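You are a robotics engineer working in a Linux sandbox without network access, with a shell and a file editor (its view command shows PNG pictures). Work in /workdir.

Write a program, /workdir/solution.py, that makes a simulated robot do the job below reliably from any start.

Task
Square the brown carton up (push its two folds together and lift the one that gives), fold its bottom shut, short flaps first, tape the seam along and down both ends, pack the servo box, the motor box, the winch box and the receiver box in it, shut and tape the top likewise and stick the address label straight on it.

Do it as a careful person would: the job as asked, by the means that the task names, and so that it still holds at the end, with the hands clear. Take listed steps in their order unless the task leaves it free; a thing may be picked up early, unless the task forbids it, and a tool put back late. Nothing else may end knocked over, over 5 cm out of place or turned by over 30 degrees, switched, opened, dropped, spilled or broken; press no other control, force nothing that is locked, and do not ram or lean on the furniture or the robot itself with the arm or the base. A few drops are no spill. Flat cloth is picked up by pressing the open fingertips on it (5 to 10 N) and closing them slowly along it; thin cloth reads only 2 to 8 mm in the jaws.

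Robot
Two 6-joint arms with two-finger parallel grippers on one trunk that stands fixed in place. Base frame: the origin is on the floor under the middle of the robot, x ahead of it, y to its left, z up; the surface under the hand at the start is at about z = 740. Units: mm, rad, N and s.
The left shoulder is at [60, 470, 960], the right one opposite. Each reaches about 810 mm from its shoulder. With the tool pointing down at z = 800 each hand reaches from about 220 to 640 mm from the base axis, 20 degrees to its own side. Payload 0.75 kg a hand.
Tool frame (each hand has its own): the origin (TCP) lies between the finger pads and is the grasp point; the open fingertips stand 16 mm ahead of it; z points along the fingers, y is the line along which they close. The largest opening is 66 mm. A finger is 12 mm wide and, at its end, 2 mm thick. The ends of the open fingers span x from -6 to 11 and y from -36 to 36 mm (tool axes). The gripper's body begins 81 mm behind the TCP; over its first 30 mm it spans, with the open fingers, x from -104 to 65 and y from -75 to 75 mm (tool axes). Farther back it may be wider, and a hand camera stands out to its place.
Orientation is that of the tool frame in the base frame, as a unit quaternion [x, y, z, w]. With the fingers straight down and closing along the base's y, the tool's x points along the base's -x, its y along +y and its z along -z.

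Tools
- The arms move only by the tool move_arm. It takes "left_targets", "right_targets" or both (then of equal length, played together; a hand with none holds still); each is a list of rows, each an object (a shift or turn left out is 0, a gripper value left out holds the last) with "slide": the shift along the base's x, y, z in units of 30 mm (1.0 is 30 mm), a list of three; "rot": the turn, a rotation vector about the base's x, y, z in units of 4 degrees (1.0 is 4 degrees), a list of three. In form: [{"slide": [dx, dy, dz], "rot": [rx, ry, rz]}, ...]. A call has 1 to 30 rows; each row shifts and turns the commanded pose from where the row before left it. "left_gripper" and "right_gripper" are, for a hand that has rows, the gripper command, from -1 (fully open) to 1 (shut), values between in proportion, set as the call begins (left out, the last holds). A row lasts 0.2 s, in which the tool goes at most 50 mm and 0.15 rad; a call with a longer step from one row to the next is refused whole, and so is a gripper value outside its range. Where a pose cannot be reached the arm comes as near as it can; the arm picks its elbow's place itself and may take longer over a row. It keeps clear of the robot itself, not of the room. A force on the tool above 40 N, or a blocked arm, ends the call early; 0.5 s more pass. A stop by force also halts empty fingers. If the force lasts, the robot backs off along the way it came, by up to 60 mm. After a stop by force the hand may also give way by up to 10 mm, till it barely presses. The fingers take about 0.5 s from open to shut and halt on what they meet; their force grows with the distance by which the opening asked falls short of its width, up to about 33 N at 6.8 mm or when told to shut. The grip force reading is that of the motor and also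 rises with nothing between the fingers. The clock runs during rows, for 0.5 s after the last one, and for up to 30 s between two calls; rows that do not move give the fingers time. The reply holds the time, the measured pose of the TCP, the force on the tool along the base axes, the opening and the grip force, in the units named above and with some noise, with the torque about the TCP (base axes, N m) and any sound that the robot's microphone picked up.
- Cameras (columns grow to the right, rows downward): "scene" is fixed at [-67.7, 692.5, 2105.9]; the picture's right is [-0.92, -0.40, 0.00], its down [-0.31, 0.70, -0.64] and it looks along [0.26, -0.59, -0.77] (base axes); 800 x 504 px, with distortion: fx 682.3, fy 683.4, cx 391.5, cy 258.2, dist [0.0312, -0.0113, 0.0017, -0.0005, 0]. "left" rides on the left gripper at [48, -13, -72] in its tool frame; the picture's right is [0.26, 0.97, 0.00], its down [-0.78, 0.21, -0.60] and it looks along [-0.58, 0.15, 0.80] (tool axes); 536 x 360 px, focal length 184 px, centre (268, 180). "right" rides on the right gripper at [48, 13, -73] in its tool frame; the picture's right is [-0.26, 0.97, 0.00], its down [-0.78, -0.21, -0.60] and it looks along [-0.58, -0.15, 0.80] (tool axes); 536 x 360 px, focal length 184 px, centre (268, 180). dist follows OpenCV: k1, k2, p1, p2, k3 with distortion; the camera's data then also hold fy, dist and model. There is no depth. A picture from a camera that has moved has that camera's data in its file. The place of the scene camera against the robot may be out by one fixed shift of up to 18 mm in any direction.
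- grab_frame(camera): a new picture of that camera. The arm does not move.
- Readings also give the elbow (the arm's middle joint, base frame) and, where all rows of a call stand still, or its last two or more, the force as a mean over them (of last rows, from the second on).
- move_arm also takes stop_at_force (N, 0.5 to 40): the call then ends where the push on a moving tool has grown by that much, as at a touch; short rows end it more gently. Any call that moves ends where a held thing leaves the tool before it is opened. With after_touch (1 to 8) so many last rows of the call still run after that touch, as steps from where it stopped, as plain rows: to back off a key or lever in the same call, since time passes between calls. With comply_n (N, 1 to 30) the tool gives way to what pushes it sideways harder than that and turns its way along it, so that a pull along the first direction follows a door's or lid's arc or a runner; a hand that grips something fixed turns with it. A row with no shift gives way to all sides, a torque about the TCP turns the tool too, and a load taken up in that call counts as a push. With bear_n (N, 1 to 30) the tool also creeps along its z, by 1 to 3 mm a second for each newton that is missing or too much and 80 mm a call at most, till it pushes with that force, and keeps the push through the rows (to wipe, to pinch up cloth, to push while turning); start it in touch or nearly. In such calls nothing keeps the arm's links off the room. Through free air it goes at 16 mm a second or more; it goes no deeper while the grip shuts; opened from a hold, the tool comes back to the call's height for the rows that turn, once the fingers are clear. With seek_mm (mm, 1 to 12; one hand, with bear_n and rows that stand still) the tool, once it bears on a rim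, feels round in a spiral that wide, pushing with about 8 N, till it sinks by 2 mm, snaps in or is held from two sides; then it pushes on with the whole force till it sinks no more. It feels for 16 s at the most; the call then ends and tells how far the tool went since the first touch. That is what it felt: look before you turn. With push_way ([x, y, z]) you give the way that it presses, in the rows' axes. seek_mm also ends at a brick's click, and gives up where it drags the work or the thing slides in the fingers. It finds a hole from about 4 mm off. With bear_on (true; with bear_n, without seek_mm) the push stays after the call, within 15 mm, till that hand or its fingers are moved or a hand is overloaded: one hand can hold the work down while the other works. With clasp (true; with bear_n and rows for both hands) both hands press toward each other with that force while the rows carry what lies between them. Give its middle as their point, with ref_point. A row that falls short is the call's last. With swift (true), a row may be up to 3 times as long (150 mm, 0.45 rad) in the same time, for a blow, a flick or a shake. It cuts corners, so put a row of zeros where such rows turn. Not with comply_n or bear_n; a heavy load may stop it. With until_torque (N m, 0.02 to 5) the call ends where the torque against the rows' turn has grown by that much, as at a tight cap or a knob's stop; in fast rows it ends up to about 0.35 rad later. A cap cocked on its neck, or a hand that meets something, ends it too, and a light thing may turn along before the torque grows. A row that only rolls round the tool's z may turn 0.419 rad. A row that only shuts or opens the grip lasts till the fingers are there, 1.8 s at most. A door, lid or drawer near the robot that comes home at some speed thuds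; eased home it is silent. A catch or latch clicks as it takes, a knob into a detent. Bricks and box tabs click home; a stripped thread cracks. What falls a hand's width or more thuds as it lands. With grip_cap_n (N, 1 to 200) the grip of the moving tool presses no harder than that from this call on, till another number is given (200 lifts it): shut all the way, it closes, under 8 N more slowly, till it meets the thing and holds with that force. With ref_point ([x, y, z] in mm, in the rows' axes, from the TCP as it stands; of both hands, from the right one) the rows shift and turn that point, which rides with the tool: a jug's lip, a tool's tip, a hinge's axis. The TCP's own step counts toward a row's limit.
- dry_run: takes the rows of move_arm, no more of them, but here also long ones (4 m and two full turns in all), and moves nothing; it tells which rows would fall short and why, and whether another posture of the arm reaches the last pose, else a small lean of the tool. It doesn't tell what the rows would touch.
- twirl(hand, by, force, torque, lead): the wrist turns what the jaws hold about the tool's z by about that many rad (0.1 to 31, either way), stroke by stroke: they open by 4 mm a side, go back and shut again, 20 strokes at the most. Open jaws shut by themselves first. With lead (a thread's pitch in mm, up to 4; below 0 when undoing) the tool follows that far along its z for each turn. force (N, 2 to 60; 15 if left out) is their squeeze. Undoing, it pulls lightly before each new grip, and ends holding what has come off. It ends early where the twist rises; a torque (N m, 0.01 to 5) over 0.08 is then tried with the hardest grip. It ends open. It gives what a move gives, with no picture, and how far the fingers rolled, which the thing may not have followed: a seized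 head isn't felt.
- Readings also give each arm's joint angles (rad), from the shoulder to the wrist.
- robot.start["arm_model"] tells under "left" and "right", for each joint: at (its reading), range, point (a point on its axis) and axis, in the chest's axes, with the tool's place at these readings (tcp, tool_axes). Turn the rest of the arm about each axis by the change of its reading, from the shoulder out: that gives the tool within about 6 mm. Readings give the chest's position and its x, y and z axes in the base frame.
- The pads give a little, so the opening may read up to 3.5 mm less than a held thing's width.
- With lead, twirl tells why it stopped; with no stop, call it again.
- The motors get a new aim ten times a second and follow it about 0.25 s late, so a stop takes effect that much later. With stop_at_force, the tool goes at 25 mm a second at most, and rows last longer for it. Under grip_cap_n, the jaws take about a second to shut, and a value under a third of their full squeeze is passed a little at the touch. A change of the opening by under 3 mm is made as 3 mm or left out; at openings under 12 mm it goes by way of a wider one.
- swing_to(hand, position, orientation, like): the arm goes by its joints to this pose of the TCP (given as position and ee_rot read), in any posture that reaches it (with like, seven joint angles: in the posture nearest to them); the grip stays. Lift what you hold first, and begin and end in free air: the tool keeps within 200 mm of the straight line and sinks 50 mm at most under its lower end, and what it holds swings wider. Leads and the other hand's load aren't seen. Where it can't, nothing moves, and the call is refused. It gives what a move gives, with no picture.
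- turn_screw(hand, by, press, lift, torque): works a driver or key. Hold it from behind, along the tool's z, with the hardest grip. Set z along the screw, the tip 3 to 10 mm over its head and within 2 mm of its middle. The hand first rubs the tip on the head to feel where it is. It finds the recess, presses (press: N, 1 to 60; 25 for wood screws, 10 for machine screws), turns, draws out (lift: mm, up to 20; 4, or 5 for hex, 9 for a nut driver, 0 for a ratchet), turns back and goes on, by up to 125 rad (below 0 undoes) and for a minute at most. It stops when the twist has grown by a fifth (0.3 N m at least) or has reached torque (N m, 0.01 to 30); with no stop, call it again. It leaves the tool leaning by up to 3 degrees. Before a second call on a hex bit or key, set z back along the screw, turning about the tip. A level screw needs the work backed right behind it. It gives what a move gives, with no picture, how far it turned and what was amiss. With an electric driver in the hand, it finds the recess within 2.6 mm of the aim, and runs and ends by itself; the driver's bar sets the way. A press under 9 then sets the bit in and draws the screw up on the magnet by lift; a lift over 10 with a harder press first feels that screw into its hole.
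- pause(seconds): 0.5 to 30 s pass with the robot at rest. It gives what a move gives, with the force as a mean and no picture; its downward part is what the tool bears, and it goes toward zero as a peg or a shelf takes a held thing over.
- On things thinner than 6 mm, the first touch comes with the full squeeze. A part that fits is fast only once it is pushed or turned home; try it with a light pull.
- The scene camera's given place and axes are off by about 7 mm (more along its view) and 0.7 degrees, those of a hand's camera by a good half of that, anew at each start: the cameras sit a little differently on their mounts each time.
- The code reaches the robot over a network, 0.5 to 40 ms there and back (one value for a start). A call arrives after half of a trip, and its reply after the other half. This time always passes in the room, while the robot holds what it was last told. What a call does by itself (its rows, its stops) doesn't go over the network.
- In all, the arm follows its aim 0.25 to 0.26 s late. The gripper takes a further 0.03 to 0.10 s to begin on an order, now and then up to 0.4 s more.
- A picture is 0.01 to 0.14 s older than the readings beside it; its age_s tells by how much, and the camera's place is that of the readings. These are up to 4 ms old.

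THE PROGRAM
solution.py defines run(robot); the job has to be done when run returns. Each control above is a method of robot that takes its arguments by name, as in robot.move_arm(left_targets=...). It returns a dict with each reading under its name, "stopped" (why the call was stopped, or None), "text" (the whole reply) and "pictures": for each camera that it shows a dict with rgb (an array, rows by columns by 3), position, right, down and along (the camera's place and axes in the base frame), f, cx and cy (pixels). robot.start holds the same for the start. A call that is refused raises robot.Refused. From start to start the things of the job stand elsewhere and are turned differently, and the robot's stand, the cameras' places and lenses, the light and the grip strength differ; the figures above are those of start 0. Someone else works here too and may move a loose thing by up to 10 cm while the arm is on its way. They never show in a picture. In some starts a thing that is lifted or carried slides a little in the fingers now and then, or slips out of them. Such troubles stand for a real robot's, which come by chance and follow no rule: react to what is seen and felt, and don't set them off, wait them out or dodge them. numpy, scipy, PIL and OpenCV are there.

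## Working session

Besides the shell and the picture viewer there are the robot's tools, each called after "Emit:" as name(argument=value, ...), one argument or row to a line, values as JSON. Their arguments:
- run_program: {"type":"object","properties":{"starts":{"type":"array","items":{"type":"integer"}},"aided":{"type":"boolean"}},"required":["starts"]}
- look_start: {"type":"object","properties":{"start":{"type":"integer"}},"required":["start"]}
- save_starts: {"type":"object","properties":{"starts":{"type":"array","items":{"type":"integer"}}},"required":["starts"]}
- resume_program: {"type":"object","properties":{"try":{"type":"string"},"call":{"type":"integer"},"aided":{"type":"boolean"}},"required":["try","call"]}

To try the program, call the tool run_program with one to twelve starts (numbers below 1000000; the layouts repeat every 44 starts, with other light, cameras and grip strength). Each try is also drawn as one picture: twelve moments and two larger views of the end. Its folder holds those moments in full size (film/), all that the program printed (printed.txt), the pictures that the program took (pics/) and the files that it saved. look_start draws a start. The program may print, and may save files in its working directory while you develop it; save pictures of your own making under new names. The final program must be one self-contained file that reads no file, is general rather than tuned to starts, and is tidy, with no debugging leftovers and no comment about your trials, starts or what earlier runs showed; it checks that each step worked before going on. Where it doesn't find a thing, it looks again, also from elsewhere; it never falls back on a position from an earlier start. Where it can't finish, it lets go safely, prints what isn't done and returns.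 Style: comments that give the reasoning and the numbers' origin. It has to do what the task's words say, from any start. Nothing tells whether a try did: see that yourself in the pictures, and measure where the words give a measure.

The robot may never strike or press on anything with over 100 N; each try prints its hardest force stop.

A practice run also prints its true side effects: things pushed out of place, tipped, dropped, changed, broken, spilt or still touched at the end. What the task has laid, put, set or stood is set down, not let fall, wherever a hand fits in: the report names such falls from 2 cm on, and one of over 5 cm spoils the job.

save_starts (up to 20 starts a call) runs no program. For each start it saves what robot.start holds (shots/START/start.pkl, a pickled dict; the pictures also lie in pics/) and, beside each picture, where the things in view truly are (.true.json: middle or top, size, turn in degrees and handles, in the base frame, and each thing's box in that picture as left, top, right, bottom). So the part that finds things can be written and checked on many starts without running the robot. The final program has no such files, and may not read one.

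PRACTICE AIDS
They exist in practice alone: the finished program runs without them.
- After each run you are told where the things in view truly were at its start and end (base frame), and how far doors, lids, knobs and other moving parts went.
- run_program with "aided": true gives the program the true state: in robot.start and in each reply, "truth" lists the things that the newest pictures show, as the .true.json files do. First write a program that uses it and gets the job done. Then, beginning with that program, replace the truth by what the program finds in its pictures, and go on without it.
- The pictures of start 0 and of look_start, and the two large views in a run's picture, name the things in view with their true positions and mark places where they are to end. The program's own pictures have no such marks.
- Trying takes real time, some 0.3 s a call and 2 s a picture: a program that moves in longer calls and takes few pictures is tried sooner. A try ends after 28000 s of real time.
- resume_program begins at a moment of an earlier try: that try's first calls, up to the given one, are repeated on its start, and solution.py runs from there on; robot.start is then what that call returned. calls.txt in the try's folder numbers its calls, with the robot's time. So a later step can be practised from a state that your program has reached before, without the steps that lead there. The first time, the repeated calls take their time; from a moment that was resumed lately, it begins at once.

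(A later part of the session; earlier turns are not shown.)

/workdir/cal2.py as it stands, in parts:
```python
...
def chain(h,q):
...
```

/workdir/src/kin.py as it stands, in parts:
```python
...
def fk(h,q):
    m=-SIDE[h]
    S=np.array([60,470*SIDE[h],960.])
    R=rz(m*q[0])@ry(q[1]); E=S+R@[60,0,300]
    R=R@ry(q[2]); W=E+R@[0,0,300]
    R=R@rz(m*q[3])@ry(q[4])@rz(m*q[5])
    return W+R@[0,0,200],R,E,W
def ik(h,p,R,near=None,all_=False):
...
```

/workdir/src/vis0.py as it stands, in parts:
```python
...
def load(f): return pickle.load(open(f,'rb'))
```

```bash
cd /workdir; python3 - <<'E'
import sys; sys.path.insert(0,'src')
from dev import *; from vis0 import load
L=load('runs/007_start1/log.pkl'); prev=None
for i,(tag,h,cmd,q,pose,F,t) in enumerate(L):
    qc=ik(h,*cmd,q)
    if prev is not None and (i<40 or 62<i<80): print(h[0],tag.ljust(4),'dq_cmd',np.degrees(qc-prev[0]).round(1),'err',*['%5.2f'%x for x in np.degrees(q-qc)],'|',pose[0]-cmd[0],F)
    prev=(qc,q)
E
```

```text
r far  dq_cmd [ 4.1 16.1 -6.6  5.9  8.4  9.4] err  0.02 -1.25  1.08 -0.22 -0.23 -0.16 | [-2.6 -3.5  4.9] [-7.8, -9.5, -2.5]
r hold dq_cmd [0. 0. 0. 0. 0. 0.] err  0.02 -1.08  0.91 -0.16 -0.12 -0.16 | [-2.8 -3.   3.8] [-6.8, -8.8, -1.9]
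r near dq_cmd [ 0.7 -0.3  0.5  0.2 -0.3  0.6] err  0.00 -0.82  0.39 -0.25  0.22 -0.19 | [-1.  -2.9  4.5] [-3.2, -4.4, 1.5]
r near dq_cmd [-0.2 -0.  -0.  -0.1  0.1 -0.2] err  0.20 -0.79  0.39 -0.19  0.16  0.00 | [-2.  -1.7  4.1] [-5.1, -5.4, -0.6]
r near dq_cmd [-0.1  0.3 -0.5 -0.   0.3 -0.1] err  0.32 -0.93  0.92 -0.16 -0.13  0.09 | [-3.6 -1.9  3.1] [-9.0, -8.8, -1.0]
r far  dq_cmd [-26.1 -26.4  20.3  12.1 -54.2  -8.8] err -0.09  1.33 -0.37 -0.20  0.69  0.57 | [ 1.5  0.4 -9.7] [8.7, 3.5, 1.5]
r hold dq_cmd [0. 0. 0. 0. 0. 0.] err -0.09  1.33 -0.37 -0.08  0.69  0.46 | [ 1.7 -0.1 -9.5] [7.3, 3.0, 0.4]
r near dq_cmd [-0.1  0.3 -0.7 -0.1  0.4  0.1] err -0.04  0.95  0.18 -0.14  0.24  0.43 | [ 0.6 -0.4 -9.9] [-0.8, -0.7, -5.6]
r near dq_cmd [-0.   0.8 -1.3 -0.1  0.4  0.2] err -0.01  0.15  0.75  0.04 -0.21  0.27 | [-1.6 -1.1 -5.9] [-5.7, -1.8, -3.7]
r near dq_cmd [-1.3  0.6 -0.2  1.4  0.1 -2. ] err  0.11 -0.43  0.55 -0.02 -0.14  0.48 | [-3.1  0.  -0.3] [-8.1, -1.8, -3.3]
r far  dq_cmd [ -0.3  19.3 -30.5 -38.9  45.9 -39.6] err -0.48 -0.42  0.11  1.42  0.40 -0.38 | [-3.2 -0.3  2. ] [-11.9, -4.5, -5.6]
r hold dq_cmd [0. 0. 0. 0. 0. 0.] err -0.48 -0.42  0.05  1.19  0.52 -0.49 | [-3.  -0.5  2.1] [-11.6, -3.7, -5.0]
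r near dq_cmd [-1.7  1.2 -3.1  0.2  1.2 -2.2] err -0.20 -0.23 -0.30  0.97  0.65 -0.71 | [-2.7  1.   2.4] [-14.4, -3.8, -5.6]
r near dq_cmd [-0.4  0.3 -0.5  0.1  0.1 -0.5] err -0.18 -0.24 -0.24  0.91  0.59 -0.65 | [-2.6  1.2  2.6] [-13.4, -2.6, -6.3]
r near dq_cmd [  2.3   4.8 -16.9  -0.7  12.1  -1.9] err -0.41  0.16 -0.77  1.06  0.76 -0.54 | [-1.3 -0.1  1.4] [-14.6, -5.0, -7.8]
r far  dq_cmd [ -1.7  -5.6  42.3  30.6 -35.2  19.9] err  0.07  1.22 -0.12  0.26  0.58 -0.09 | [-2.6  0.9 -8.7] [12.5, 3.6, 1.1]
r hold dq_cmd [0. 0. 0. 0. 0. 0.] err  0.07  1.22  0.29  0.38  0.18 -0.09 | [ -3.2   0.4 -10.1] [11.7, 3.7, -0.6]
r near dq_cmd [-0.3  0.3  0.1  0.1 -0.4 -0.4] err  0.16  0.80  0.14  0.30  0.34  0.32 | [-3.2  1.4 -7. ] [6.1, 2.5, -1.0]
r near dq_cmd [ 1.5 -2.2  3.3 -0.1 -1.3  1.3] err -0.20  1.68 -0.37  0.38  0.37 -0.15 | [ -0.2  -0.5 -11. ] [13.1, 2.8, -1.0]
r near dq_cmd [-1.9 -1.3  0.1  0.1  1.6 -1.7] err  0.17  1.76 -0.21  0.27  0.05  0.36 | [ -0.6   1.9 -11.5] [9.3, 3.4, -3.0]
r far  dq_cmd [-38.    1.6   2.8  13.3  22.2 -49.7] err -0.04 -0.72  0.33  0.62  0.65  0.85 | [-2.4  3.   5.2] [-8.9, 4.0, -0.5]
r near dq_cmd [ 0.2 -0.3  0.5  0.1 -0.3  0. ] err -0.42 -0.28 -0.33  0.57  1.02  0.64 | [-1.5  0.1  5.2] [-5.0, 2.4, -0.3]
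r near dq_cmd [-0.3 -0.3  1.5 -0.1 -1.  -0.8] err -0.14  0.05 -0.66  0.67  1.36  0.81 | [0.1 1.3 5.2] [4.1, -1.1, 3.1]
r near dq_cmd [ 0.4  0.3 -0.2  0.1 -0.3  0.3] err -0.54 -0.29 -0.33  0.52  1.39  0.43 | [-2.4 -0.7  5.9] [1.2, -2.0, 3.0]
r far  dq_cmd [ 72.6   4.1 -18.6 -36.2   2.6  86. ] err -0.53 -0.66  0.52  0.64 -0.33 -0.67 | [ 0.  -2.7  2.6] [-7.1, -8.3, -1.3]
r near dq_cmd [ 0.  -0.3  0.8  0.  -0.5  0.1] err -0.33 -0.04 -0.66  0.41  0.27 -0.51 | [ 1.3 -0.   3.7] [2.3, 2.2, 4.0]
r near dq_cmd [ 0.8 -1.5  1.9  0.1 -0.2  0.8] err -0.32  1.47 -0.68  0.29  0.32 -0.54 | [ 1.8  0.6 -7. ] [8.8, 10.4, 1.1]
r near dq_cmd [  2.4   9.7 -16.7   0.3   7.3   0.9] err -0.36 -1.14  1.77  0.20 -0.84 -0.34 | [-1.3 -4.8  0.9] [-8.7, -11.1, -3.2]
r far  dq_cmd [-21.6  -7.1  22.7  20.6 -46.9 -31.1] err -0.01  1.07  0.01  0.18  0.72 -0.24 | [ -3.4  -1.3 -10.4] [10.3, 6.0, -0.3]
r near dq_cmd [-1.5  3.8 -2.2  1.  -1.3 -2.2] err -0.11 -1.06  1.35  0.83  0.29 -0.67 | [-6.7 -2.6  2. ] [-9.3, -5.8, 1.3]
r near dq_cmd [-0.   0.7 -1.1 -0.   0.5  0. ] err -0.18 -0.81  1.15  0.87 -0.17 -0.72 | [-4.7 -1.7  1.4] [-10.9, -5.7, -1.6]
r near dq_cmd [-0.1 -0.4 -0.2 -0.   0.6  0. ] err -0.10 -0.27  0.65  0.92  0.02 -0.75 | [-3.8 -0.4 -0.4] [-9.7, -6.0, -2.1]
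r far  dq_cmd [ -9.6 -17.6  -0.  -28.6  22.9  15.3] err  0.07  1.34  0.44  0.82 -0.18 -0.73 | [ -0.6   3.6 -13.6] [1.7, 0.8, -5.3]
r near dq_cmd [ 2.7  4.6 -3.2 -0.9 -0.4  3.2] err -0.34 -0.92  0.59  0.80  0.10 -0.80 | [-4.4 -1.7  2.5] [-10.7, -5.6, -2.8]
r near dq_cmd [-0.5  0.3 -2.8  0.4  2.2 -1.4] err  0.16 -0.62  0.57  0.51 -0.21 -0.22 | [-3.4  1.8  2.2] [-10.7, -4.5, -5.2]
r near dq_cmd [-0.3  0.   0.2  0.  -0.4 -0.2] err  0.05 -0.55  0.09  0.58  0.39 -0.21 | [-3.7  1.2  3.5] [-10.2, -2.6, -2.1]
r far  dq_cmd [10.2 -4.   4.9  5.5 41.   9.8] err -0.04  1.49 -1.44 -0.08  0.21 -0.52 | [ 5.1  3.1 -2.2] [9.4, 6.7, 1.1]
r near dq_cmd [ 0.3  0.2  0.3  0.2 -0.4  0.4] err -0.00  1.34 -1.36 -0.16  0.89 -0.40 | [ 3.2  1.5 -0.4] [10.0, 6.5, 3.3]
r near dq_cmd [-0.8 -0.1  0.7 -0.3 -0.8 -0.7] err  0.49  1.33 -1.26  0.05  0.98  0.21 | [ 1.6  5.1 -1.1] [11.5, 7.7, 4.1]
l hold dq_cmd [0. 0. 0. 0. 0. 0.] err -0.26  0.19 -1.09  0.63  0.58 -0.08 | [ 2.1 -1.2  4.6] [-5.1, 1.7, -0.9]
l near dq_cmd [ 0.4 -0.2 -0.5  0.1  0.6  0.4] err -0.52  0.34 -0.59  0.57  0.38 -0.35 | [2.2 1.2 1.2] [-4.5, 2.6, -3.8]
l near dq_cmd [ 0.7  4.9 -4.5  0.1 -0.5  0.6] err -0.77 -0.55 -0.17  0.52  0.86 -0.55 | [-0.2  4.7  6.1] [-11.4, 6.5, -4.2]
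l near dq_cmd [ 0.9 -4.5 11.9  0.2 -7.5  0. ] err -0.94  1.90 -1.70  0.44  1.25 -0.59 | [ 5.8  2.4 -4.3] [13.5, -6.3, 0.8]
l far  dq_cmd [  4.7 -50.6  38.3   4.2 -31.2   5.2] err -1.23  0.57 -1.22  1.63  1.45 -1.92 | [1.7 0.7 3.6] [7.3, -2.8, 5.7]
l hold dq_cmd [0. 0. 0. 0. 0. 0.] err -1.23  0.57 -1.16  1.63  1.45 -1.92 | [1.5 0.7 3.4] [7.1, -2.3, 4.4]
l near dq_cmd [ 0.1 -0.2 -0.5 -0.1  0.6  0.2] err -1.13  0.56 -0.68  1.48  0.83 -1.75 | [1.3 0.6 0.8] [4.8, -1.0, -0.8]
l near dq_cmd [-1.5  3.2 -4.8  0.8  1.9 -1.4] err -0.45 -0.84  0.22  0.97  0.46 -0.99 | [-3.9  1.5  2.7] [-6.1, 2.0, -6.5]
l near dq_cmd [ -6.6   4.5   2.1   5.7  -4.8 -10.2] err -0.43 -0.81 -1.04  1.00  1.36 -1.02 | [-2.3 -0.1  9.7] [0.4, -0.6, 6.2]
l far  dq_cmd [ -8.6  39.8 -39.9  -3.7  24.1 -20.4] err -0.38 -0.77  1.20  1.33 -0.08 -0.35 | [-5.2  0.6  0.8] [-11.4, 2.9, -5.2]
l hold dq_cmd [0. 0. 0. 0. 0. 0.] err -0.38 -0.49  0.91  1.33  0.04 -0.47 | [-4.1  0.7  0.2] [-10.9, 2.9, -3.7]
l near dq_cmd [-0.1 -0.4  0.5  0.  -0.1 -0.1] err -0.33 -0.06  0.30  1.20  0.15 -0.40 | [-2.  -0.2 -0.3] [-8.3, 1.6, -3.1]
l near dq_cmd [-0.1  0.9 -1.8 -0.   0.9  0.1] err -0.44 -0.26  0.62  1.24  0.09 -0.48 | [-3.4  0.4  0.3] [-13.4, 2.7, -4.9]
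l near dq_cmd [ 0.8  1.1  0.7  0.  -1.9  0.4] err -0.85 -0.53 -0.16  1.24  0.75 -0.89 | [-1.2  2.7  6. ] [3.1, -0.9, 5.4]
l far  dq_cmd [-19.7  14.6 -24.4 -24.5  24.9   1.5] err -0.12  0.23 -1.02  1.44  1.04 -0.32 | [-0.2 -4.3  2.9] [-18.3, -0.6, -6.3]
l hold dq_cmd [0. 0. 0. 0. 0. 0.] err -0.12  0.58 -1.42  1.33  1.33 -0.43 | [ 0.5 -4.   2.8] [-14.5, -0.6, -4.4]
l near dq_cmd [ 0.4  2.1 -3.4  0.   1.4  0.1] err -0.49  0.47 -1.22  1.32  1.13 -0.53 | [-0.4 -0.6  1.5] [-19.1, 0.2, -6.9]
```

```bash
cd /workdir; python3 - <<'E'
import sys; sys.path.insert(0,'src')
from dev import *; from vis0 import load
L=load('runs/007_start1/log.pkl'); prev=None
for i,(tag,h,cmd,q,pose,F,t) in enumerate(L):
    if tag=='far' or tag=='start':
        p,R,_,_=fk(h,q)
        print(h[0],tag,cmd[0]-L[i-1][2][0],'| perr',pose[0]-cmd[0],'rerr',np.degrees(Rot.from_matrix(pose[1]@cmd[1].T).as_rotvec()),'fk-read',p-pose[0],round(t-L[i-1][6],1))
E
```

```text
r start [ -96.3 -744.7    7.6] | perr [0. 0. 0.] rerr [0. 0. 0.] fk-read [-0.   0.4 -0.5] -163.6
r far [-27.7  41.3 -76.8] | perr [-2.6 -3.5  4.9] rerr [ 0.2 -0.6  0.2] fk-read [ 0.2  0.3 -0.8] 1.3
r far [ 166.5 -107.1  129.5] | perr [ 1.5  0.4 -9.7] rerr [-0.3  1.6 -0.2] fk-read [ 0.8 -0.3 -0.2] 5.3
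r far [  21.4 -113.   -20.3] | perr [-3.2 -0.3  2. ] rerr [ 1.2  0.4 -0.1] fk-read [ 0.3  0.2 -1. ] 2.9
r far [ -47.2   76.7 -181.2] | perr [-2.6  0.9 -8.7] rerr [-0.2  1.5  0.1] fk-read [ 0.3  0.1 -0.5] 4.9
r far [ -59.1 -213.2   -0.9] | perr [-2.4  3.   5.2] rerr [ 0.5  0.3 -0.7] fk-read [ 0.2 -0.2 -0.3] 1.7
r far [-49.  363.1  39.9] | perr [ 0.  -2.7  2.6] rerr [0.7 0.3 0.1] fk-read [ 0.2  0.2 -0.7] 2.5
r far [124.5 -52.2 -48.1] | perr [ -3.4  -1.3 -10.4] rerr [-0.9  1.6  0.3] fk-read [ 0.6  0.4 -0.3] 1.7
r far [  -6.1 -190.5  136.4] | perr [ -0.6   3.6 -13.6] rerr [0.  1.9 0.8] fk-read [ 0.7 -0.2 -0.6] 5.3
r far [-176.7   10.6   10.5] | perr [ 5.1  3.1 -2.2] rerr [-0.   0.3  0.4] fk-read [ 0.7  0.1 -0.5] 1.9
r far [-29.4  31.5 -48.7] | perr [ 0.3  1.4 -0.7] rerr [-0.8  1.   0.2] fk-read [ 0.4  0.4 -0.4] 1.9
r far [ 192.1 -222.5 -130. ] | perr [-4.6  3.4  4.6] rerr [ 0.9  0.  -0.6] fk-read [ 0.3 -0.6 -0.6] 2.5
r far [-111.3  247.8   41.2] | perr [ 0.8 -2.1 -7.9] rerr [-0.7  1.2 -0.2] fk-read [-0.2 -0.1 -0.8] 2.0
r far [-88.8 -24.8  92.3] | perr [1.7 1.  2.6] rerr [0.2 1.2 0.1] fk-read [ 0.3  0.3 -0.3] 3.3
r far [86.  92.3 14.6] | perr [-1.4 -2.9  3.4] rerr [ 0.7  0.1 -0.2] fk-read [ 0.5  0.  -0.5] 3.2
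l start [-51.9 352.4  24.1] | perr [-0.1  0.3 -0.4] rerr [-0.1 -0.   0.1] fk-read [-0.1 -0.5 -0.5] 2.5
l far [ 71.3 151.7 -37.2] | perr [ 1.7 -1.9  4.6] rerr [-0.6 -0.   0.5] fk-read [ 0.2 -0.5 -0.4] 1.5
l far [-108.5   27.1  109.5] | perr [1.7 0.7 3.6] rerr [-0.2  0.8 -0.4] fk-read [ 0.2 -0.4  0.3] 3.7
l far [147.9   3.  -47.8] | perr [-5.2  0.6  0.8] rerr [-1.1  0.6  0.3] fk-read [ 0.3 -0.4 -0.4] 1.5
l far [ 52.9 236.5   6.5] | perr [-0.2 -4.3  2.9] rerr [-1.5  0.3  0. ] fk-read [ 0.1  0.2 -0.4] 2.1
l far [-163.3 -227.1  -49.1] | perr [3.6 2.1 6.7] rerr [-1.1 -0.6  0.9] fk-read [ 0.2 -0.1 -0.6] 6.3
l far [-65.9 205.2  77.4] | perr [0.9 0.3 4.6] rerr [-0.9  0.6 -0.5] fk-read [ 0.3 -0.4 -0.6] 5.1
l far [ 100.5 -264.7   50. ] | perr [-1.4  3.8  3.4] rerr [-0.2 -0.2 -0.5] fk-read [ 0.1 -0.5 -0.6] 6.3
l far [-61.4 211.6  58.1] | perr [-1.6  0.6  4.1] rerr [-0.9 -0.1  0.6] fk-read [ 0.3  0.3 -0.1] 5.1
l far [121.7  60.1 -25.4] | perr [-0.7 -0.1  1.9] rerr [-1.6  0.2 -0.4] fk-read [ 0.6 -0.  -0.5] 2.7
l far [ -42.8 -108.3 -193.2] | perr [-0.2  1.9  6.4] rerr [-0.5 -0.3 -0. ] fk-read [ 0.5  0.  -0.2] 2.2
l far [-11.4  30.4  65.7] | perr [-1.5  2.  -3.8] rerr [-1.4  1.7  0.3] fk-read [0.6 0.  0.5] 2.1
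l far [ -24.4 -156.1  -66.4] | perr [-2.3  3.3  4.7] rerr [-0.5 -0.4 -0.7] fk-read [ 0.3 -0.3  0.2] 4.1
l far [121.1 195.7 132.8] | perr [-4.9  0.8  3.3] rerr [-0.7  0.5 -0.4] fk-read [ 0.2  0.4 -0.1] 2.3
l far [  3.7  25.6 -27.9] | perr [-3.4  0.4  1.1] rerr [-1.2 -0.2 -0.9] fk-read [ 0.5 -0.1  0.4] 1.9
```

```bash
cd /workdir; python3 - <<'E' 2>&1 | head -70
import sys; sys.path.insert(0,'src'); sys.argv=sys.argv[:1]
from dev import *; from vis0 import load
from cal2 import chain
L=load('runs/007_start1/log.pkl'); prev=None
E_=[];Tq=[]
for i,(tag,h,cmd,q,pose,F,t) in enumerate(L):
    qc=ik(h,*cmd,q); ax,pt,tau,R=chain(h,q)
    tq=np.cross(ax,pose[0]-pt)@np.array(F)/1000
    E_.append(np.degrees(q-qc)); Tq.append(tq)
E_=np.array(E_);Tq=np.array(Tq)
np.set_printoptions(precision=2)
k=[]
for j in range(3):
    dE=np.diff(E_[:,j]);dT=np.diff(Tq[:,j]); m=np.array([l[0]!='far' for l in L[1:]])
    k.append((dE[m]@dT[m])/(dT[m]@dT[m])); print(j,'deg/Nm',k[-1])
for i in list(range(0,30))+list(range(62,80)): print(L[i][1][0],L[i][0],Tq[i,:3],'hidden',E_[i,:3]-Tq[i,:3]*k)
E
```

```text
0 deg/Nm 0.0997794893983018
1 deg/Nm -0.06239418152198389
2 deg/Nm 0.17837962807913582
r start [-0.17  0.01  0.28] hidden [-0.01  0.05 -0.03]
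r far [-0.27  1.    3.7 ] hidden [ 0.05 -1.19  0.42]
r hold [-0.37  0.77  3.26] hidden [ 0.06 -1.03  0.32]
r near [-0.22 -0.59  1.03] hidden [ 0.02 -0.86  0.2 ]
r near [0.08 0.25 2.04] hidden [ 0.19 -0.78  0.02]
r near [0.33 0.42 3.45] hidden [ 0.28 -0.91  0.31]
r far [-0.14  0.36 -2.39] hidden [-0.08  1.36  0.06]
r hold [-0.09  0.72 -1.64] hidden [-0.08  1.38 -0.07]
r near [-0.15  2.56  2.58] hidden [-0.03  1.11 -0.28]
r near [0.31 1.04 2.66] hidden [-0.04  0.21  0.28]
r near [0.72 0.55 2.88] hidden [ 0.04 -0.4   0.03]
r far [-1.22  1.25  3.83] hidden [-0.36 -0.34 -0.57]
r hold [-0.87  1.03  3.56] hidden [-0.39 -0.36 -0.58]
r near [-0.88  0.95  4.03] hidden [-0.11 -0.17 -1.02]
r near [-0.42  1.43  4.05] hidden [-0.14 -0.15 -0.97]
r near [-1.23  1.27  3.72] hidden [-0.29  0.24 -1.43]
r far [-0.42 -0.89 -4.13] hidden [0.12 1.16 0.62]
r hold [-0.25 -0.1  -3.41] hidden [0.1  1.21 0.89]
r near [ 0.13  0.26 -1.62] hidden [0.15 0.82 0.42]
r near [-0.94 -0.01 -3.71] hidden [-0.11  1.68  0.29]
r near [ 0.04  1.08 -2.01] hidden [0.16 1.83 0.15]
r far [0.88 0.27 2.85] hidden [-0.13 -0.7  -0.18]
r near [0.54 0.16 1.62] hidden [-0.48 -0.27 -0.62]
r near [-0.13 -1.15 -1.85] hidden [-0.12 -0.02 -0.33]
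r near [-0.64 -1.09 -1.17] hidden [-0.48 -0.35 -0.12]
r far [-0.45  0.33  2.98] hidden [-0.49 -0.64 -0.01]
r near [-0.01 -1.65 -1.83] hidden [-0.33 -0.15 -0.33]
r near [ 0.5  -0.3  -3.68] hidden [-0.37  1.45 -0.02]
r near [-0.47  1.1   3.86] hidden [-0.31 -1.07  1.08]
r far [-0.42 -0.24 -3.32] hidden [0.04 1.06 0.6 ]
l far [0.11 0.42 1.29] hidden [-0.15  0.22 -1.32]
l hold [0.48 0.22 1.52] hidden [-0.3   0.21 -1.36]
l near [0.04 1.4  2.25] hidden [-0.53  0.43 -0.99]
l near [0.17 1.55 4.26] hidden [-0.79 -0.45 -0.93]
l near [-0.77 -0.59 -4.4 ] hidden [-0.87  1.86 -0.92]
l far [-0.75 -0.92 -3.74] hidden [-1.16  0.51 -0.55]
l hold [-0.83 -0.58 -3.13] hidden [-1.15  0.53 -0.6 ]
l near [-0.69  0.69 -0.51] hidden [-1.06  0.6  -0.59]
l near [0.71 1.26 3.73] hidden [-0.52 -0.76 -0.45]
l near [ 0.09 -1.94 -2.64] hidden [-0.43 -0.93 -0.57]
l far [0.87 1.87 4.5 ] hidden [-0.47 -0.65  0.39]
l hold [0.77 1.23 3.9 ] hidden [-0.46 -0.41  0.21]
l near [0.84 1.07 3.01] hidden [-0.41  0.01 -0.24]
l near [1.3  1.66 4.78] hidden [-0.57 -0.16 -0.24]
l near [-0.2  -2.36 -2.53] hidden [-0.83 -0.68  0.29]
l far [-0.51  2.29  5.21] hidden [-0.06  0.37 -1.95]
l hold [-0.35  1.53  3.95] hidden [-0.08  0.67 -2.12]
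l near [-0.94  2.63  5.39] hidden [-0.4   0.64 -2.18]
```

```bash
cd /workdir; cat > src/p1_geom.py <<'E'
import numpy as np
import cv2
from scipy.spatial.transform import Rotation as Rot

# ---------------------------------------------------------------- geometry

TABLE = 740.0
X, Y, Z = np.eye(3)
RAD = np.pi / 180


def vec(*a):
    return np.array(a, float)


def unit(v):
    v = np.asarray(v, float)
    return v / np.linalg.norm(v)


def rx(a):
    c, s = np.cos(a), np.sin(a)
    return np.array([[1, 0, 0], [0, c, -s], [0, s, c]])


def ry(a):
    c, s = np.cos(a), np.sin(a)
    return np.array([[c, 0, s], [0, 1, 0], [-s, 0, c]])


def rz(a):
    c, s = np.cos(a), np.sin(a)
    return np.array([[c, -s, 0], [s, c, 0], [0, 0, 1]])


def turn(w):
    return cv2.Rodrigues(np.asarray(w, float))[0]


def turn_of(R):
    return Rot.from_matrix(R).as_rotvec()


def frame(z, x=None, y=None):
    """Axes with z as given and x (or y) as near as can be to the hint."""
    z = unit(z)
    if x is not None:
        x = unit(x - z * np.dot(x, z))
        return np.column_stack([x, np.cross(z, x), z])
    y = unit(y - z * np.dot(y, z))
    return np.column_stack([np.cross(y, z), y, z])


class Pose:
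    """A rigid placement: pose @ pose composes, pose(points) carries points over."""

    def __init__(self, p=(0, 0, 0), R=None):
        self.p = np.array(p, float)
        self.R = np.eye(3) if R is None else np.array(R, float)

    def __call__(self, points):
        return np.asarray(points, float) @ self.R.T + self.p

    def __matmul__(self, other):
        return Pose(self(other.p), self.R @ other.R)

    def inv(self):
        return Pose(-self.R.T @ self.p, self.R.T)

    def local(self, points):
        return (np.asarray(points, float) - self.p) @ self.R

    def shifted(self, d):
        return Pose(self.p + d, self.R)

    def toward(self, other, t):
        return Pose(self.p + t * (other.p - self.p), turn(t * turn_of(other.R @ self.R.T)) @ self.R)

    def gap(self, other):
        return np.linalg.norm(other.p - self.p), np.linalg.norm(turn_of(other.R @ self.R.T))

    @property
    def yaw(self):
        return np.arctan2(self.R[1, 0], self.R[0, 0])


def placed(point, R, at):
    """The pose with axes R whose own point `point` lies at `at`."""
    return Pose(np.asarray(at, float) - R @ np.asarray(point, float), R)


DOWN = frame(-Z, x=-X)

# ---------------------------------------------------------------- the arms' kinematics

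SIDE = {'left': 1, 'right': -1}
# Links and joint ranges as in robot.start["arm_model"], without its fixed third joint.
UPPER, FORE, HAND = vec(60, 0, 300), 300.0, 200.0
Q_LOW = vec(-3.054, -1.815, 0.035, -3.054, -1.832, -3.054)
Q_HIGH = vec(3.054, 1.221, 3.106, 3.054, 2.199, 3.054)


def shoulder(hand):
    return vec(60, 470 * SIDE[hand], 960)


def chain(hand, q):
    """Tool pose, elbow and wrist for six joint angles; the left arm mirrors the right."""
    m = -SIDE[hand]
    R = rz(m * q[0]) @ ry(q[1])
    elbow = shoulder(hand) + R @ UPPER
    R = R @ ry(q[2])
    wrist = elbow + R[:, 2] * FORE
    R = R @ rz(m * q[3]) @ ry(q[4]) @ rz(m * q[5])
    return Pose(wrist + R[:, 2] * HAND, R), elbow, wrist


def forward(hand, q):
    return chain(hand, q)[0]


def inverse(hand, pose):
    """Both wrist postures for a tool pose, and by how many mm the arm is short of full stretch."""
    m = -SIDE[hand]
    d = pose.p - pose.R[:, 2] * HAND - shoulder(hand)
    upper, r = np.linalg.norm(UPPER), np.linalg.norm(d)
    bend = np.arccos(np.clip((r * r - upper ** 2 - FORE ** 2) / (2 * upper * FORE), -1, 1))
    crank = np.arctan2(UPPER[0], UPPER[2])
    yaw = np.arctan2(d[1], d[0])
    q2 = (np.arctan2(np.hypot(d[0], d[1]), d[2]) - crank
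          - np.arctan2(FORE * np.sin(bend), upper + FORE * np.cos(bend)))
    M = (rz(yaw) @ ry(q2 + bend + crank)).T @ pose.R
    postures = [vec(m * yaw, q2, bend + crank, m * np.arctan2(s * M[1, 2], s * M[0, 2]),
                    s * np.arccos(np.clip(M[2, 2], -1, 1)), m * np.arctan2(s * M[2, 1], -s * M[2, 0]))
                for s in (1, -1)]
    return postures, upper + FORE - r


def follow(hand, pose, near):
    """The posture for a pose that lies next to `near`, with the rolls unwrapped."""
    postures = [near + (q - near + np.pi) % (2 * np.pi) - np.pi for q in inverse(hand, pose)[0]]
    return min(postures, key=lambda q: np.abs(q - near).sum())


def joint_room(q):
    return min((q - Q_LOW).min(), (Q_HIGH - q).min())
E
cat > src/p2_arm.py <<'E'

# ---------------------------------------------------------------- moving

class Trouble(Exception):
    """A step cannot be done or did not work."""


# Friction lets each joint trail its aim by about this much. The aim is led by the same amount in
# the way the joint moves; a little too small a lead converges, too large a one would hunt.
LEAD = vec(0.2, 1.0, 0.75, 0.12, 0.38, 0.15) * RAD
OPEN = 66.0


class Arm:
    def __init__(self, hand):
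        self.hand = hand
        self.offset = np.zeros(6)      # true joint angle minus its reading
        self.mount = Pose()            # the camera in the tool frame
        self.lag = np.zeros(6)         # aim minus reading
        self.goal = None               # the true pose last asked for
        self.asked = OPEN              # the opening last asked for

    def read(self, reply):
        h = self.hand
        shown = Pose(reply[h + '_position'], Rot.from_quat(reply[h + '_ee_rot']).as_matrix())
        self.shown = shown
        self.q = np.array(reply[h + '_joint angles'])[[0, 1, 3, 4, 5, 6]]
        self.width = reply[h + '_gripper_width']
        self.force = np.array(reply[h + '_wrist_force'])

    @property
    def joints(self):
        return self.q + self.offset

    @property
    def pose(self):
        return forward(self.hand, self.joints)


class Body:
    """Both arms, commanded in true poses."""

    def __init__(self, robot):
        self.robot = robot
        self.left, self.right = self.arms = Arm('left'), Arm('right')
        self.take(robot.start)
        for arm in self.arms:
            arm.goal = arm.pose

    def take(self, reply):
        self.reply = reply
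        for arm in self.arms:
            arm.read(reply)

    def other(self, arm):
        return self.right if arm is self.left else self.left

    def play(self, tracks, press=(), grips=None, rest=0, lead=True, **options):
        """Runs one pose a row for each arm in `tracks`; tells why it stopped, or None.

        An arm in `press` is meant to be held back by something, so its lag is taken as real. For
        a free arm any lag beyond the friction is a drift or a load, and is made up for.
        """
        count = max(len(t) for t in tracks.values())
        for first in range(0, count, 30 - rest):
            call, aims = dict(options), {}
            for arm, track in tracks.items():
                q, lag = arm.q, arm.lag
                before = forward(arm.hand, q + lag)
                rows = []
                for k in range(first, min(first + 30 - rest, count)):
                    arm.goal = track[min(k, len(track) - 1)]
                    step = follow(arm.hand, arm.goal, q + arm.offset) - arm.offset - q
                    q = q + step
                    lag = np.clip(lag + 8 * step, -LEAD, LEAD) if lead else np.zeros(6)
                    aim = forward(arm.hand, q + lag)
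                    slide, rot = aim.p - before.p, turn_of(aim.R @ before.R.T)
                    # A row may go 50 mm and 0.15 rad; what is left over goes into the next one.
                    part = min(1, 49 / (np.linalg.norm(slide) + 1e-9), 0.147 / (np.linalg.norm(rot) + 1e-9))
                    before = before.toward(aim, part)
                    rows.append({'slide': (part * slide / 30).tolist(), 'rot': (part * rot / (4 * RAD)).tolist()})
                aims[arm] = follow(arm.hand, before, q)
                call[arm.hand + '_targets'] = rows + [{'slide': [0, 0, 0]}] * rest
            for arm, width in (grips or {}).items():
                arm.asked = width
                call[arm.hand + '_gripper'] = float(np.clip(1 - 2 * width / OPEN, -1, 1))
            self.take(self.robot.move_arm(**call))
            stopped = self.reply['stopped']
            for arm, aim in aims.items():
                lag = aim - arm.q
                arm.lag = np.zeros(6) if stopped else lag if arm in press else np.clip(lag, -LEAD, LEAD)
                if stopped:
                    arm.goal = arm.pose
            if stopped:
                return stopped
        return None

    def move(self, paths, step=30.0, **options):
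        """Straight pieces through the given poses, the arms keeping time with each other."""
        tracks = {arm: [] for arm in paths}
        at = {arm: arm.goal if arm in options.get('press', ()) else arm.pose for arm in paths}
        for k in range(max(len(p) for p in paths.values())):
            to = {arm: path[min(k, len(path) - 1)] for arm, path in paths.items()}
            gaps = [at[arm].gap(to[arm]) for arm in paths]
            n = int(np.ceil(max(1, *[max(d / step, a / min(0.12, step / 150)) for d, a in gaps])))
            for arm in paths:
                tracks[arm] += [at[arm].toward(to[arm], (i + 1) / n) for i in range(n)]
            at = to
        return self.play(tracks, **options)

    def go(self, arm, *path, within=None, **options):
        """Moves one arm; with `within` it then corrects till it is that near (mm)."""
        stopped = self.move({arm: path}, **options)
        for _ in range(4 if within else 0):
            d, a = arm.pose.gap(path[-1])
            if stopped or (d < within and a < within / 150):
                break
            stopped = self.move({arm: [path[-1]]})
        return stopped

    def grip(self, arm, width, **options):
        arm.asked = width
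        call = {arm.hand + '_targets': [{'slide': [0, 0, 0]}] * 3,
                arm.hand + '_gripper': float(np.clip(1 - 2 * width / OPEN, -1, 1))}
        self.take(self.robot.move_arm(**call, **options))
        return arm.width

    def swing(self, arm, joints):
        """Goes by the joints to a true posture."""
        q = joints - arm.offset
        pose = forward(arm.hand, q)
        self.take(self.robot.swing_to(hand=arm.hand, position=pose.p.tolist(),
                                      orientation=Rot.from_matrix(pose.R).as_quat().tolist(),
                                      like=np.insert(q, 2, 0).tolist()))
        arm.goal = forward(arm.hand, joints)
        arm.lag = np.clip(q - arm.q, -LEAD, LEAD)
E
cat > src/lib.py <<'E'
# development loader: all parts in one namespace
import glob as _g, os as _o, pickle, time, sys
for _f in sorted(_g.glob('/workdir/src/p[0-9]*.py')):
    exec(compile(open(_f).read(), _f, 'exec'), globals())
np.set_printoptions(precision=1, suppress=True, linewidth=170)
OFFS={1:{'right':[-0.83,1.17,-1.28,1.17,2.34,-2.11],'left':[-1.23,-0.33,-0.03,2.79,0.33,0.36]},
      5:{'right':[-0.73,-1.26,1.22,2.45,-1.4,1.3],'left':[0.54,0.81,-0.94,-2.27,0.45,-0.82]}}
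def load(f): return pickle.load(open(f,'rb'))
def say(b,arm,tag=''):
    p=arm.pose
    print(f"t={b.reply['time_s']} {tag} {arm.hand[0]} p={p.p} err={p.p-arm.goal.p} {turn_of(p.R@arm.goal.R.T)/RAD} F={arm.force} w={arm.width} {b.reply['stopped'] or ''}",flush=True)
    for l in b.reply['text'].split('\n'):
        if not l.startswith(('left','right','chest','time_s')): print('   >>',l)
TR={}
def shot(b,c,name=None,quiet=False):
    r=b.robot.grab_frame(camera=c); pic=r['pictures'][c]
    T={t['name']:t for t in r.get('truth',[])}; TR.update(T)
    if name:
        cv2.imwrite(name+'.png',pic['rgb'][:,:,::-1]); pickle.dump((pic,T,{k:v for k,v in b.reply.items() if k!='pictures'}),open(name+'.pkl','wb'))
    if not quiet: print('   ',name,brief(T),flush=True)
    return pic
def brief(T):
    s=''
    for n,t in T.items():
        if n in('brown carton','red tape gun'): s+=f"{n[-6:]} {[int(x) for x in t['centre']]} y{t['yaw']:.0f} t{t['tilt']} | "
    for n,t in sorted(T.items(),key=lambda kv:kv[0].split()[::-1]):
        if 'now' in t: s+=''.join(w[0] for w in n.split()[2:]).upper()+f"={t['now']:.0f} "
    return s
def devbody(robot,start=1):
    b=Body(robot)
    for a in b.arms: a.offset=np.array(OFFS[start][a.hand])*RAD; a.goal=a.pose
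    TR.update({t['name']:t for t in robot.start.get('truth',[])})
    return b
E
cat > solution.py <<'E'
import sys; sys.path.insert(0,'/workdir/src')
from lib import *
def run(robot):
    b=devbody(robot); rng=np.random.default_rng(2); log=[]; t0=time.time()
    for arm in [b.right,b.left]:
      s=SIDE[arm.hand]
      for k in range(12):
        while True:
            P=Pose([rng.uniform(280,560),s*rng.uniform(150,550),rng.uniform(900,1100)],turn(rng.normal(0,.3,3))@DOWN)
            if inverse(arm.hand,P)[1]>10: break
        for j in range(4):
            if j>1: P=P.shifted(rng.normal(0,1,3)*[6,20][j-2])
            q0=arm.joints; b.go(arm,P,step=rng.choice([10,35])); qd=follow(arm.hand,P,q0)
            log.append((j,arm.pose.p-P.p,turn_of(arm.pose.R@P.R.T)/RAD,(qd-q0)/RAD,(arm.joints-qd)/RAD))
      b.go(arm,Pose([300,500*s,1050],DOWN))
    print('real s',time.time()-t0)
    for j in range(4):
        e=np.array([np.r_[l[1],l[2]] for l in log if l[0]==j]); print(j,'rms',np.sqrt((e**2).mean(0)),'max',abs(e).max(0))
    D=np.array([l[3] for l in log]);E=np.array([l[4] for l in log])
    for j in range(6): print(j,[('%.2f'%E[m,j].mean(),'%.2f'%E[m,j].std()) for m in (D[:,j]>.5,D[:,j]<-.5)])
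E
```

```text
(no output)
```

Emit:
run_program(
  starts=[1],
  aided=true,
)

```text
start 1: the program ran to its end; ended at 143 s after 99 calls; force stops 0; side effects: none; picture: runs/008_start1/film.png
truly, at the start (base frame, mm): brown carton middle [395.0, -148.0, 742.0], turned -90.0 degrees; servo box middle [289.0, 159.0, 765.0], turned -96.0 degrees; brown carton inside top [350.0, -148.0, 828.0], turned -90.0 degrees; motor box middle [279.0, 59.0, 769.0], turned -96.0 degrees; winch box middle [382.0, 149.0, 767.0], turned -96.0 degrees; receiver box middle [372.0, 50.0, 761.0], turned -96.0 degrees; address label middle [519.0, 82.0, 815.0], turned -90.0 degrees; goods board middle [331.0, 104.0, 744.0], turned -96.0 degrees; brown carton back wall middle [395.0, -318.0, 752.0], turned to 178.0 degrees (shut 90.0, open 0.0); brown carton back bottom flap middle [301.0, -318.0, 752.0], turned to 0.0 degrees (shut 90.0, open 0.0); brown carton left wall middle [395.0, -113.0, 749.0], turned to 2.0 degrees (shut 90.0, open 0.0); brown carton front bottom flap middle [301.0, -148.0, 742.0], turned to 0.0 degrees (shut 90.0, open 0.0); brown carton left bottom flap middle [305.0, -113.0, 749.0], turned to 0.0 degrees (shut 90.0, open 0.0); brown carton right wall middle [395.0, -353.0, 745.0], turned to 2.0 degrees (shut 90.0, open 0.0); brown carton right bottom flap middle [305.0, -353.0, 745.0], turned to -0.0 degrees (shut 90.0, open 0.0); brown carton back top flap middle [489.0, -318.0, 752.0], turned to 0.0 degrees (shut 90.0, open 0.0)
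truly, at the end (base frame, mm): brown carton middle [395.0, -148.0, 742.0], turned -90.0 degrees; servo box middle [289.0, 159.0, 765.0], turned -96.0 degrees; brown carton inside top [350.0, -148.0, 828.0], turned -90.0 degrees; motor box middle [279.0, 59.0, 769.0], turned -96.0 degrees; winch box middle [382.0, 149.0, 767.0], turned -96.0 degrees; receiver box middle [372.0, 50.0, 761.0], turned -96.0 degrees; address label middle [519.0, 82.0, 815.0], turned -90.0 degrees; brown carton right bottom flap middle [305.0, -353.0, 745.0], turned to -0.0 degrees (shut 90.0, open 0.0); red tape gun middle [467.0, -516.0, 769.0], turned 4.0 degrees; brown carton back bottom flap middle [301.0, -318.0, 752.0], turned to 0.0 degrees (shut 90.0, open 0.0); brown carton back wall middle [395.0, -318.0, 752.0], turned to 178.0 degrees (shut 90.0, open 0.0); brown carton right top flap middle [485.0, -353.0, 745.0], turned to -0.0 degrees (shut 90.0, open 0.0); brown carton back top flap middle [489.0, -318.0, 752.0], turned to 0.0 degrees (shut 90.0, open 0.0)
truly, parts that move: brown carton back wall turns from 90 (shut) to 0 (open) degrees: 178 at the start, 178 to 178 on the way, 178 at the end; brown carton back bottom flap turns from 90 (shut) to 0 (open) degrees: 0 at the start, 0 to 0 on the way, 0 at the end; brown carton left wall turns from 90 (shut) to 0 (open) degrees: 2 at the start, 2 to 2 on the way, 2 at the end; brown carton front bottom flap turns from 90 (shut) to 0 (open) degrees: 0 at the start, 0 to 0 on the way, 0 at the end; brown carton left bottom flap turns from 90 (shut) to 0 (open) degrees: 0 at the start, 0 to 0 on the way, 0 at the end; brown carton right wall turns from 90 (shut) to 0 (open) degrees: 2 at the start, 2 to 2 on the way, 2 at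 the end; brown carton right bottom flap turns from 90 (shut) to 0 (open) degrees: -0 at the start, -0 to -0 on the way, -0 at the end; brown carton back top flap turns from 90 (shut) to 0 (open) degrees: 0 at the start, 0 to 0 on the way, 0 at the end
real s 96.2200255393982
0 rms [2.3 3.5 5.4 2.3 1.5 1.1] max [ 4.4 12.9 16.5 10.6  6.8  4.7]
1 rms [1.5 3.1 3.  2.1 1.5 1. ] max [ 3.6 12.7  7.5 10.4  7.   4.4]
2 rms [0.9 2.3 2.5 2.1 1.4 0.9] max [ 2.  10.9  8.1 10.5  6.8  4.2]
3 rms [2.  3.  3.  1.8 1.2 0.8] max [ 3.5 12.6  6.   8.5  5.6  3.4]
0 [('-0.06', '0.42'), ('-0.04', '0.30')]
1 [('-0.43', '1.23'), ('0.09', '0.58')]
2 [('-0.14', '0.73'), ('0.06', '0.86')]
3 [('-0.04', '0.56'), ('1.21', '2.78')]
4 [('-0.61', '2.42'), ('0.29', '0.71')]
5 [('-0.03', '0.64'), ('0.78', '2.48')]
```

```bash
cd /workdir
cat > src/p3_room.py <<'E'

# ---------------------------------------------------------------- what is in the way

class Block:
    """A box: pose of its middle and its half sizes."""

    def __init__(self, pose, size):
        self.pose, self.half = pose, np.asarray(size, float) / 2

    def distance(self, points):
        d = np.abs(self.pose.local(points)) - self.half
        return np.linalg.norm(np.maximum(d, 0), axis=-1) + np.minimum(d.max(-1), 0)


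def span(pose, low, high):
    """The block between two corners given in `pose`."""
    low, high = np.asarray(low, float), np.asarray(high, float)
    return Block(pose @ Pose((low + high) / 2), np.abs(high - low))


def hand_balls(width):
    """The gripper as balls (x, y, z, radius) in the tool frame, from its data and its pictures."""
    balls = []
    for s in (1, -1):
        for z, half_x, r, gap in ((14.5, 4, 1.5, 0), (8, 5, 3, 0), (-3, 7, 4.5, 1), (-14, 8, 6.5, 2),
                                  (-27, 10, 9, 3), (-42, 14, 11, 4), (-56, 17, 11, 5), (-70, 14, 11, 5)):
            balls += [(2 + x, s * (width / 2 + gap + r), z, r) for x in (-half_x, half_x)]
    balls += [(x, y, -91, 13) for x in (-12, 12) for y in np.linspace(-64, 64, 7)]       # rail
    balls += [(52, y, -82, 15) for y in (-12, 12)]                                       # camera
    balls += [(-45, 0, -128, 14)] + [(x, y, z, 17) for x, z in ((-70, -128), (-88, -118)) for y in (-9, 9)]
    balls += [(0, 0, z, 30) for z in (-125, -160, -195)]                                 # wrist
    return np.array(balls, float)


def arm_balls(hand, q, width, load=None):
    """Hand, load and links in the base frame."""
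    tool, elbow, wrist = chain(hand, q)
    own = hand_balls(width) if load is None else np.vstack([hand_balls(width), load])
    t = np.linspace(0.1, 1, 7)[:, None]
    links = np.vstack([wrist + t * (elbow - wrist), elbow + t[:5] * (shoulder(hand) - elbow)])
    return np.vstack([np.column_stack([tool(own[:, :3]), own[:, 3]]),
                      np.column_stack([links, np.full(len(links), 42.0)])])


def clearance(balls, blocks):
    return min((b.distance(balls[:, :3]) - balls[:, 3]).min() for b in blocks) if blocks else 999.0


def apart(a, b):
    return (np.linalg.norm(a[:, None, :3] - b[None, :, :3], axis=2) - a[:, None, 3] - b[None, :, 3]).min()


# ---------------------------------------------------------------- the carton

# Sizes between the creases, measured on the pictures. The carton's frame has its origin in the
# middle of the front wall's outer face; x runs from the bottom to the top, y along the wall to the
# left, z toward the back wall. Lying flat or squared up, its axes are about the robot's.
LONG, WIDE, HIGH, FLAP, CARD = 240.0, 170.0, 101.0, 85.0, 3.5
WALLS = ('front', 'left', 'back', 'right')


def carton_plates(shear=np.pi / 2, folds=None):
    """Walls and flaps as name: (pose, length, height) in the carton's frame.

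    A plate's y runs along its crease from the pose's origin, x away from it, z into the carton.
    `shear` is the angle between front and left wall, `folds` how far each flap is folded in.
    """
    up = vec(0, -np.cos(shear), np.sin(shear)) * WIDE
    corners = [vec(0, -LONG / 2, CARD / 2), vec(0, LONG / 2, CARD / 2)]
    corners += [corners[1] + up, corners[0] + up]
    plates = {}
    for k, wall in enumerate(WALLS):
        a, b = corners[k], corners[(k + 1) % 4]
        length = np.linalg.norm(b - a)
        middle = Pose((a + b) / 2, frame(np.cross(X, b - a), x=X))
        plates[wall] = middle @ Pose((-HIGH / 2, 0, 0)), length, HIGH
        crease = HIGH / 2 - (CARD if k % 2 else 0)
        for end, R in (('top', np.eye(3)), ('bottom', rz(np.pi))):
            fold = (folds or {}).get((wall, end), 0.0)
            plates[wall, end] = (middle @ Pose(R @ vec(crease, 0, 0), R @ ry(-fold)),
                                 length - (8 if k % 2 else 3), FLAP)
    return plates


def carton_blocks(pose, shear=np.pi / 2, folds=None, without=()):
    return [span(pose @ p, (0, -length / 2, -CARD / 2), (height, length / 2, CARD / 2))
            for name, (p, length, height) in carton_plates(shear, folds).items() if name not in without]
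E
cat >> src/lib.py <<'E'
def tpose(t,z=None):
    c=np.array(t['centre'],float)
    if z is not None: c[2]=z
    return Pose(c,rz((t['yaw']+90)*RAD))
FIX={1:{'label feeder':dict(centre=[545,82,777],size=[120,118,75],yaw=-90),'leaflet':dict(centre=[730,-218,873],size=[420,193,265],yaw=-90),
        'red tape gun':dict(centre=[467,-516,769],size=[307,125,58],yaw=4)}}
def gun_blocks(G):
    return [span(G,(-154,-30,-29),(-25,-4,18)),span(G,(-20,-45,-29),(95,63,29)),span(G,(90,-63,-29),(154,-10,29))]
def room(start=1,gun=True):
    T=dict(FIX[start]); T.update(TR); B=[]
    for n in ['goods board','servo box','motor box','winch box','receiver box','address label','label feeder']:
        t=T[n]; B.append(Block(tpose(t),np.array(t['size'])[[1,0,2]]+[0,0,.5]))
    L=tpose(T['leaflet'],740)
    B.append(span(L@Pose((-96,0,0),ry(27*RAD)),(0,-210,0),(150,210,300)))
    if gun: t=T['red tape gun']; B+=gun_blocks(Pose(t['centre'],rz(t['yaw']*RAD)))
    return B
TOP=Block(Pose([600,-200,700]),[1400,1800,80])
def lean(az,tilt,roll):
    """tool pointing down, tilted by `tilt` so that it points toward azimuth az; roll 0 = camera underneath/behind"""
    return rz(az*RAD)@ry(-tilt*RAD)@DOWN@rz(roll*RAD)
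def rank(hand,cands,blocks,width,n=5,cap=15):
    out=[]
    for key,poses in cands:
        for k in (0,1):
            q=inverse(hand,poses[0])[0][k]; c=99; jr=9; re=999
            for P in poses:
                q=follow(hand,P,q); re=min(re,inverse(hand,P)[1]); jr=min(jr,joint_room(q))
                if re<8 or jr<.1: break
                B=arm_balls(hand,q,width); c=min(c,clearance(B,blocks),clearance(B[B[:,3]>5],[TOP]))
            else: out.append((round(c,1),key,k,round(re),round(jr,2)))
    out.sort(key=lambda o:-o[0]); return out[:n]
E
python3 - <<'E'
import sys; sys.path.insert(0,'src')
from lib import *
TR.update(load('runs/006_start1/T0.pkl'))
C=tpose(TR['brown carton'],740)
B=room(); t=time.time()
for w in (0,66):
  c=[]
  for x in (-110,-40,0,40):
    for az in range(-150,1,15):
        for tilt in (25,35,45,55):
            for roll in range(0,360,45):
                R=lean(az,tilt,roll); s=-1 if R[2,1]>0 else 1
                c.append(((x,az,tilt,roll),[placed([2,s*w/2,16],R,C([x,128,744]))]))
  BB=B+[span(C,(-136,-120,12),(136,116,172))]
  print(w,rank('left',c,BB,w,12),time.time()-t)
E
```

```text
0 [] 0.3577697277069092
66 [] 0.7110328674316406
```

```bash
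cd /workdir; python3 - <<'E'
import sys; sys.path.insert(0,'src')
from lib import *
R=lean(-60,35,0); P=placed([2,0,16],R,[395,-20,744]); print(R,inverse('left',P))
q=inverse('left',P)[0][0]; print(forward('left',q).p,P.p,joint_room(q))
E
grep -n "def rank" -A12 src/lib.py | cat -A | sed -n 5,12p | cut -c1-90
```

```text
[[-0.4  0.9  0.3]
 [ 0.7  0.5 -0.5]
 [-0.6  0.  -0.8]] ([array([ 1. ,  0.8,  1.5,  0.3,  0.2, -0.3]), array([ 1. ,  0.8,  1.5, -2.9, -0.2,  2.8])], np.float64(132.659212522337))
[391.2 -13.5 758.3] [391.2 -13.5 758.3] 0.4340197659566778
58-            q=inverse(hand,poses[0])[0][k]; c=99; jr=9; re=999$
59-            for P in poses:$
60-                q=follow(hand,P,q); re=min(re,inverse(hand,P)[1]); jr=min(jr,joint_room
61-                if re<8 or jr<.1: break$
62-                B=arm_balls(hand,q,width); c=min(c,clearance(B,blocks),clearance(B[B[:,
63-            else: out.append((round(c,1),key,k,round(re),round(jr,2)))$
64-    out.sort(key=lambda o:-o[0]); return out[:n]$
```

```bash
cd /workdir; python3 - <<'E'
import sys; sys.path.insert(0,'src')
from lib import *
TR.update(load('runs/006_start1/T0.pkl'))
C=tpose(TR['brown carton'],740)
B=room(); t=time.time()
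for w in (0,66):
  c=[]
  for x in (-110,-40,0,40):
    for az in range(-150,1,15):
        for tilt in (25,35,45,55):
            for roll in range(0,360,45):
                R=lean(az,tilt,roll); s=-1 if R[2,1]>0 else 1
                c.append(((x,az,tilt,roll),[placed([2,s*w/2,16],R,C([x,128,4]))]))
  BB=B+[span(C,(-136,-120,12),(136,116,172))]
  print(w,[(float(a[0]),)+a[1:4] for a in rank('left',c,BB,w,14)],time.time()-t)
E
```

```text
0 [(5.1, (40, -75, 35, 270), 0, 99), (5.1, (40, -75, 35, 270), 1, 99), (2.5, (40, -75, 45, 135), 0, 124), (2.5, (40, -75, 45, 135), 1, 124), (1.7, (40, -60, 35, 270), 0, 110), (1.7, (40, -60, 35, 270), 1, 110), (1.2, (-110, -30, 35, 45), 0, 159), (1.2, (-110, -30, 35, 45), 1, 159), (1.1, (40, -60, 35, 225), 0, 111), (1.1, (40, -60, 35, 225), 1, 111), (0.8, (-110, -15, 55, 0), 0, 149), (0.8, (-110, -15, 55, 0), 1, 149), (0.7, (-110, -15, 55, 45), 0, 148), (0.7, (-110, -15, 55, 45), 1, 148)] 1.0272464752197266
66 [(3.4, (-110, -135, 45, 135), 0, 120), (3.4, (-110, -135, 45, 135), 1, 120), (3.2, (-110, -105, 35, 180), 0, 179), (3.2, (-110, -105, 35, 180), 1, 179), (2.5, (-110, -30, 45, 225), 0, 186), (2.5, (-110, -30, 45, 225), 1, 186), (1.8, (-110, -120, 45, 135), 0, 153), (1.8, (-110, -120, 45, 135), 1, 153), (1.6, (-110, -30, 55, 225), 0, 201), (1.6, (-110, -30, 55, 225), 1, 201), (1.1, (-110, -45, 45, 225), 0, 200), (1.1, (-110, -45, 45, 225), 1, 200), (0.7, (-110, -15, 55, 45), 0, 167), (0.7, (-110, -15, 55, 45), 1, 167)] 2.0762217044830322
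```

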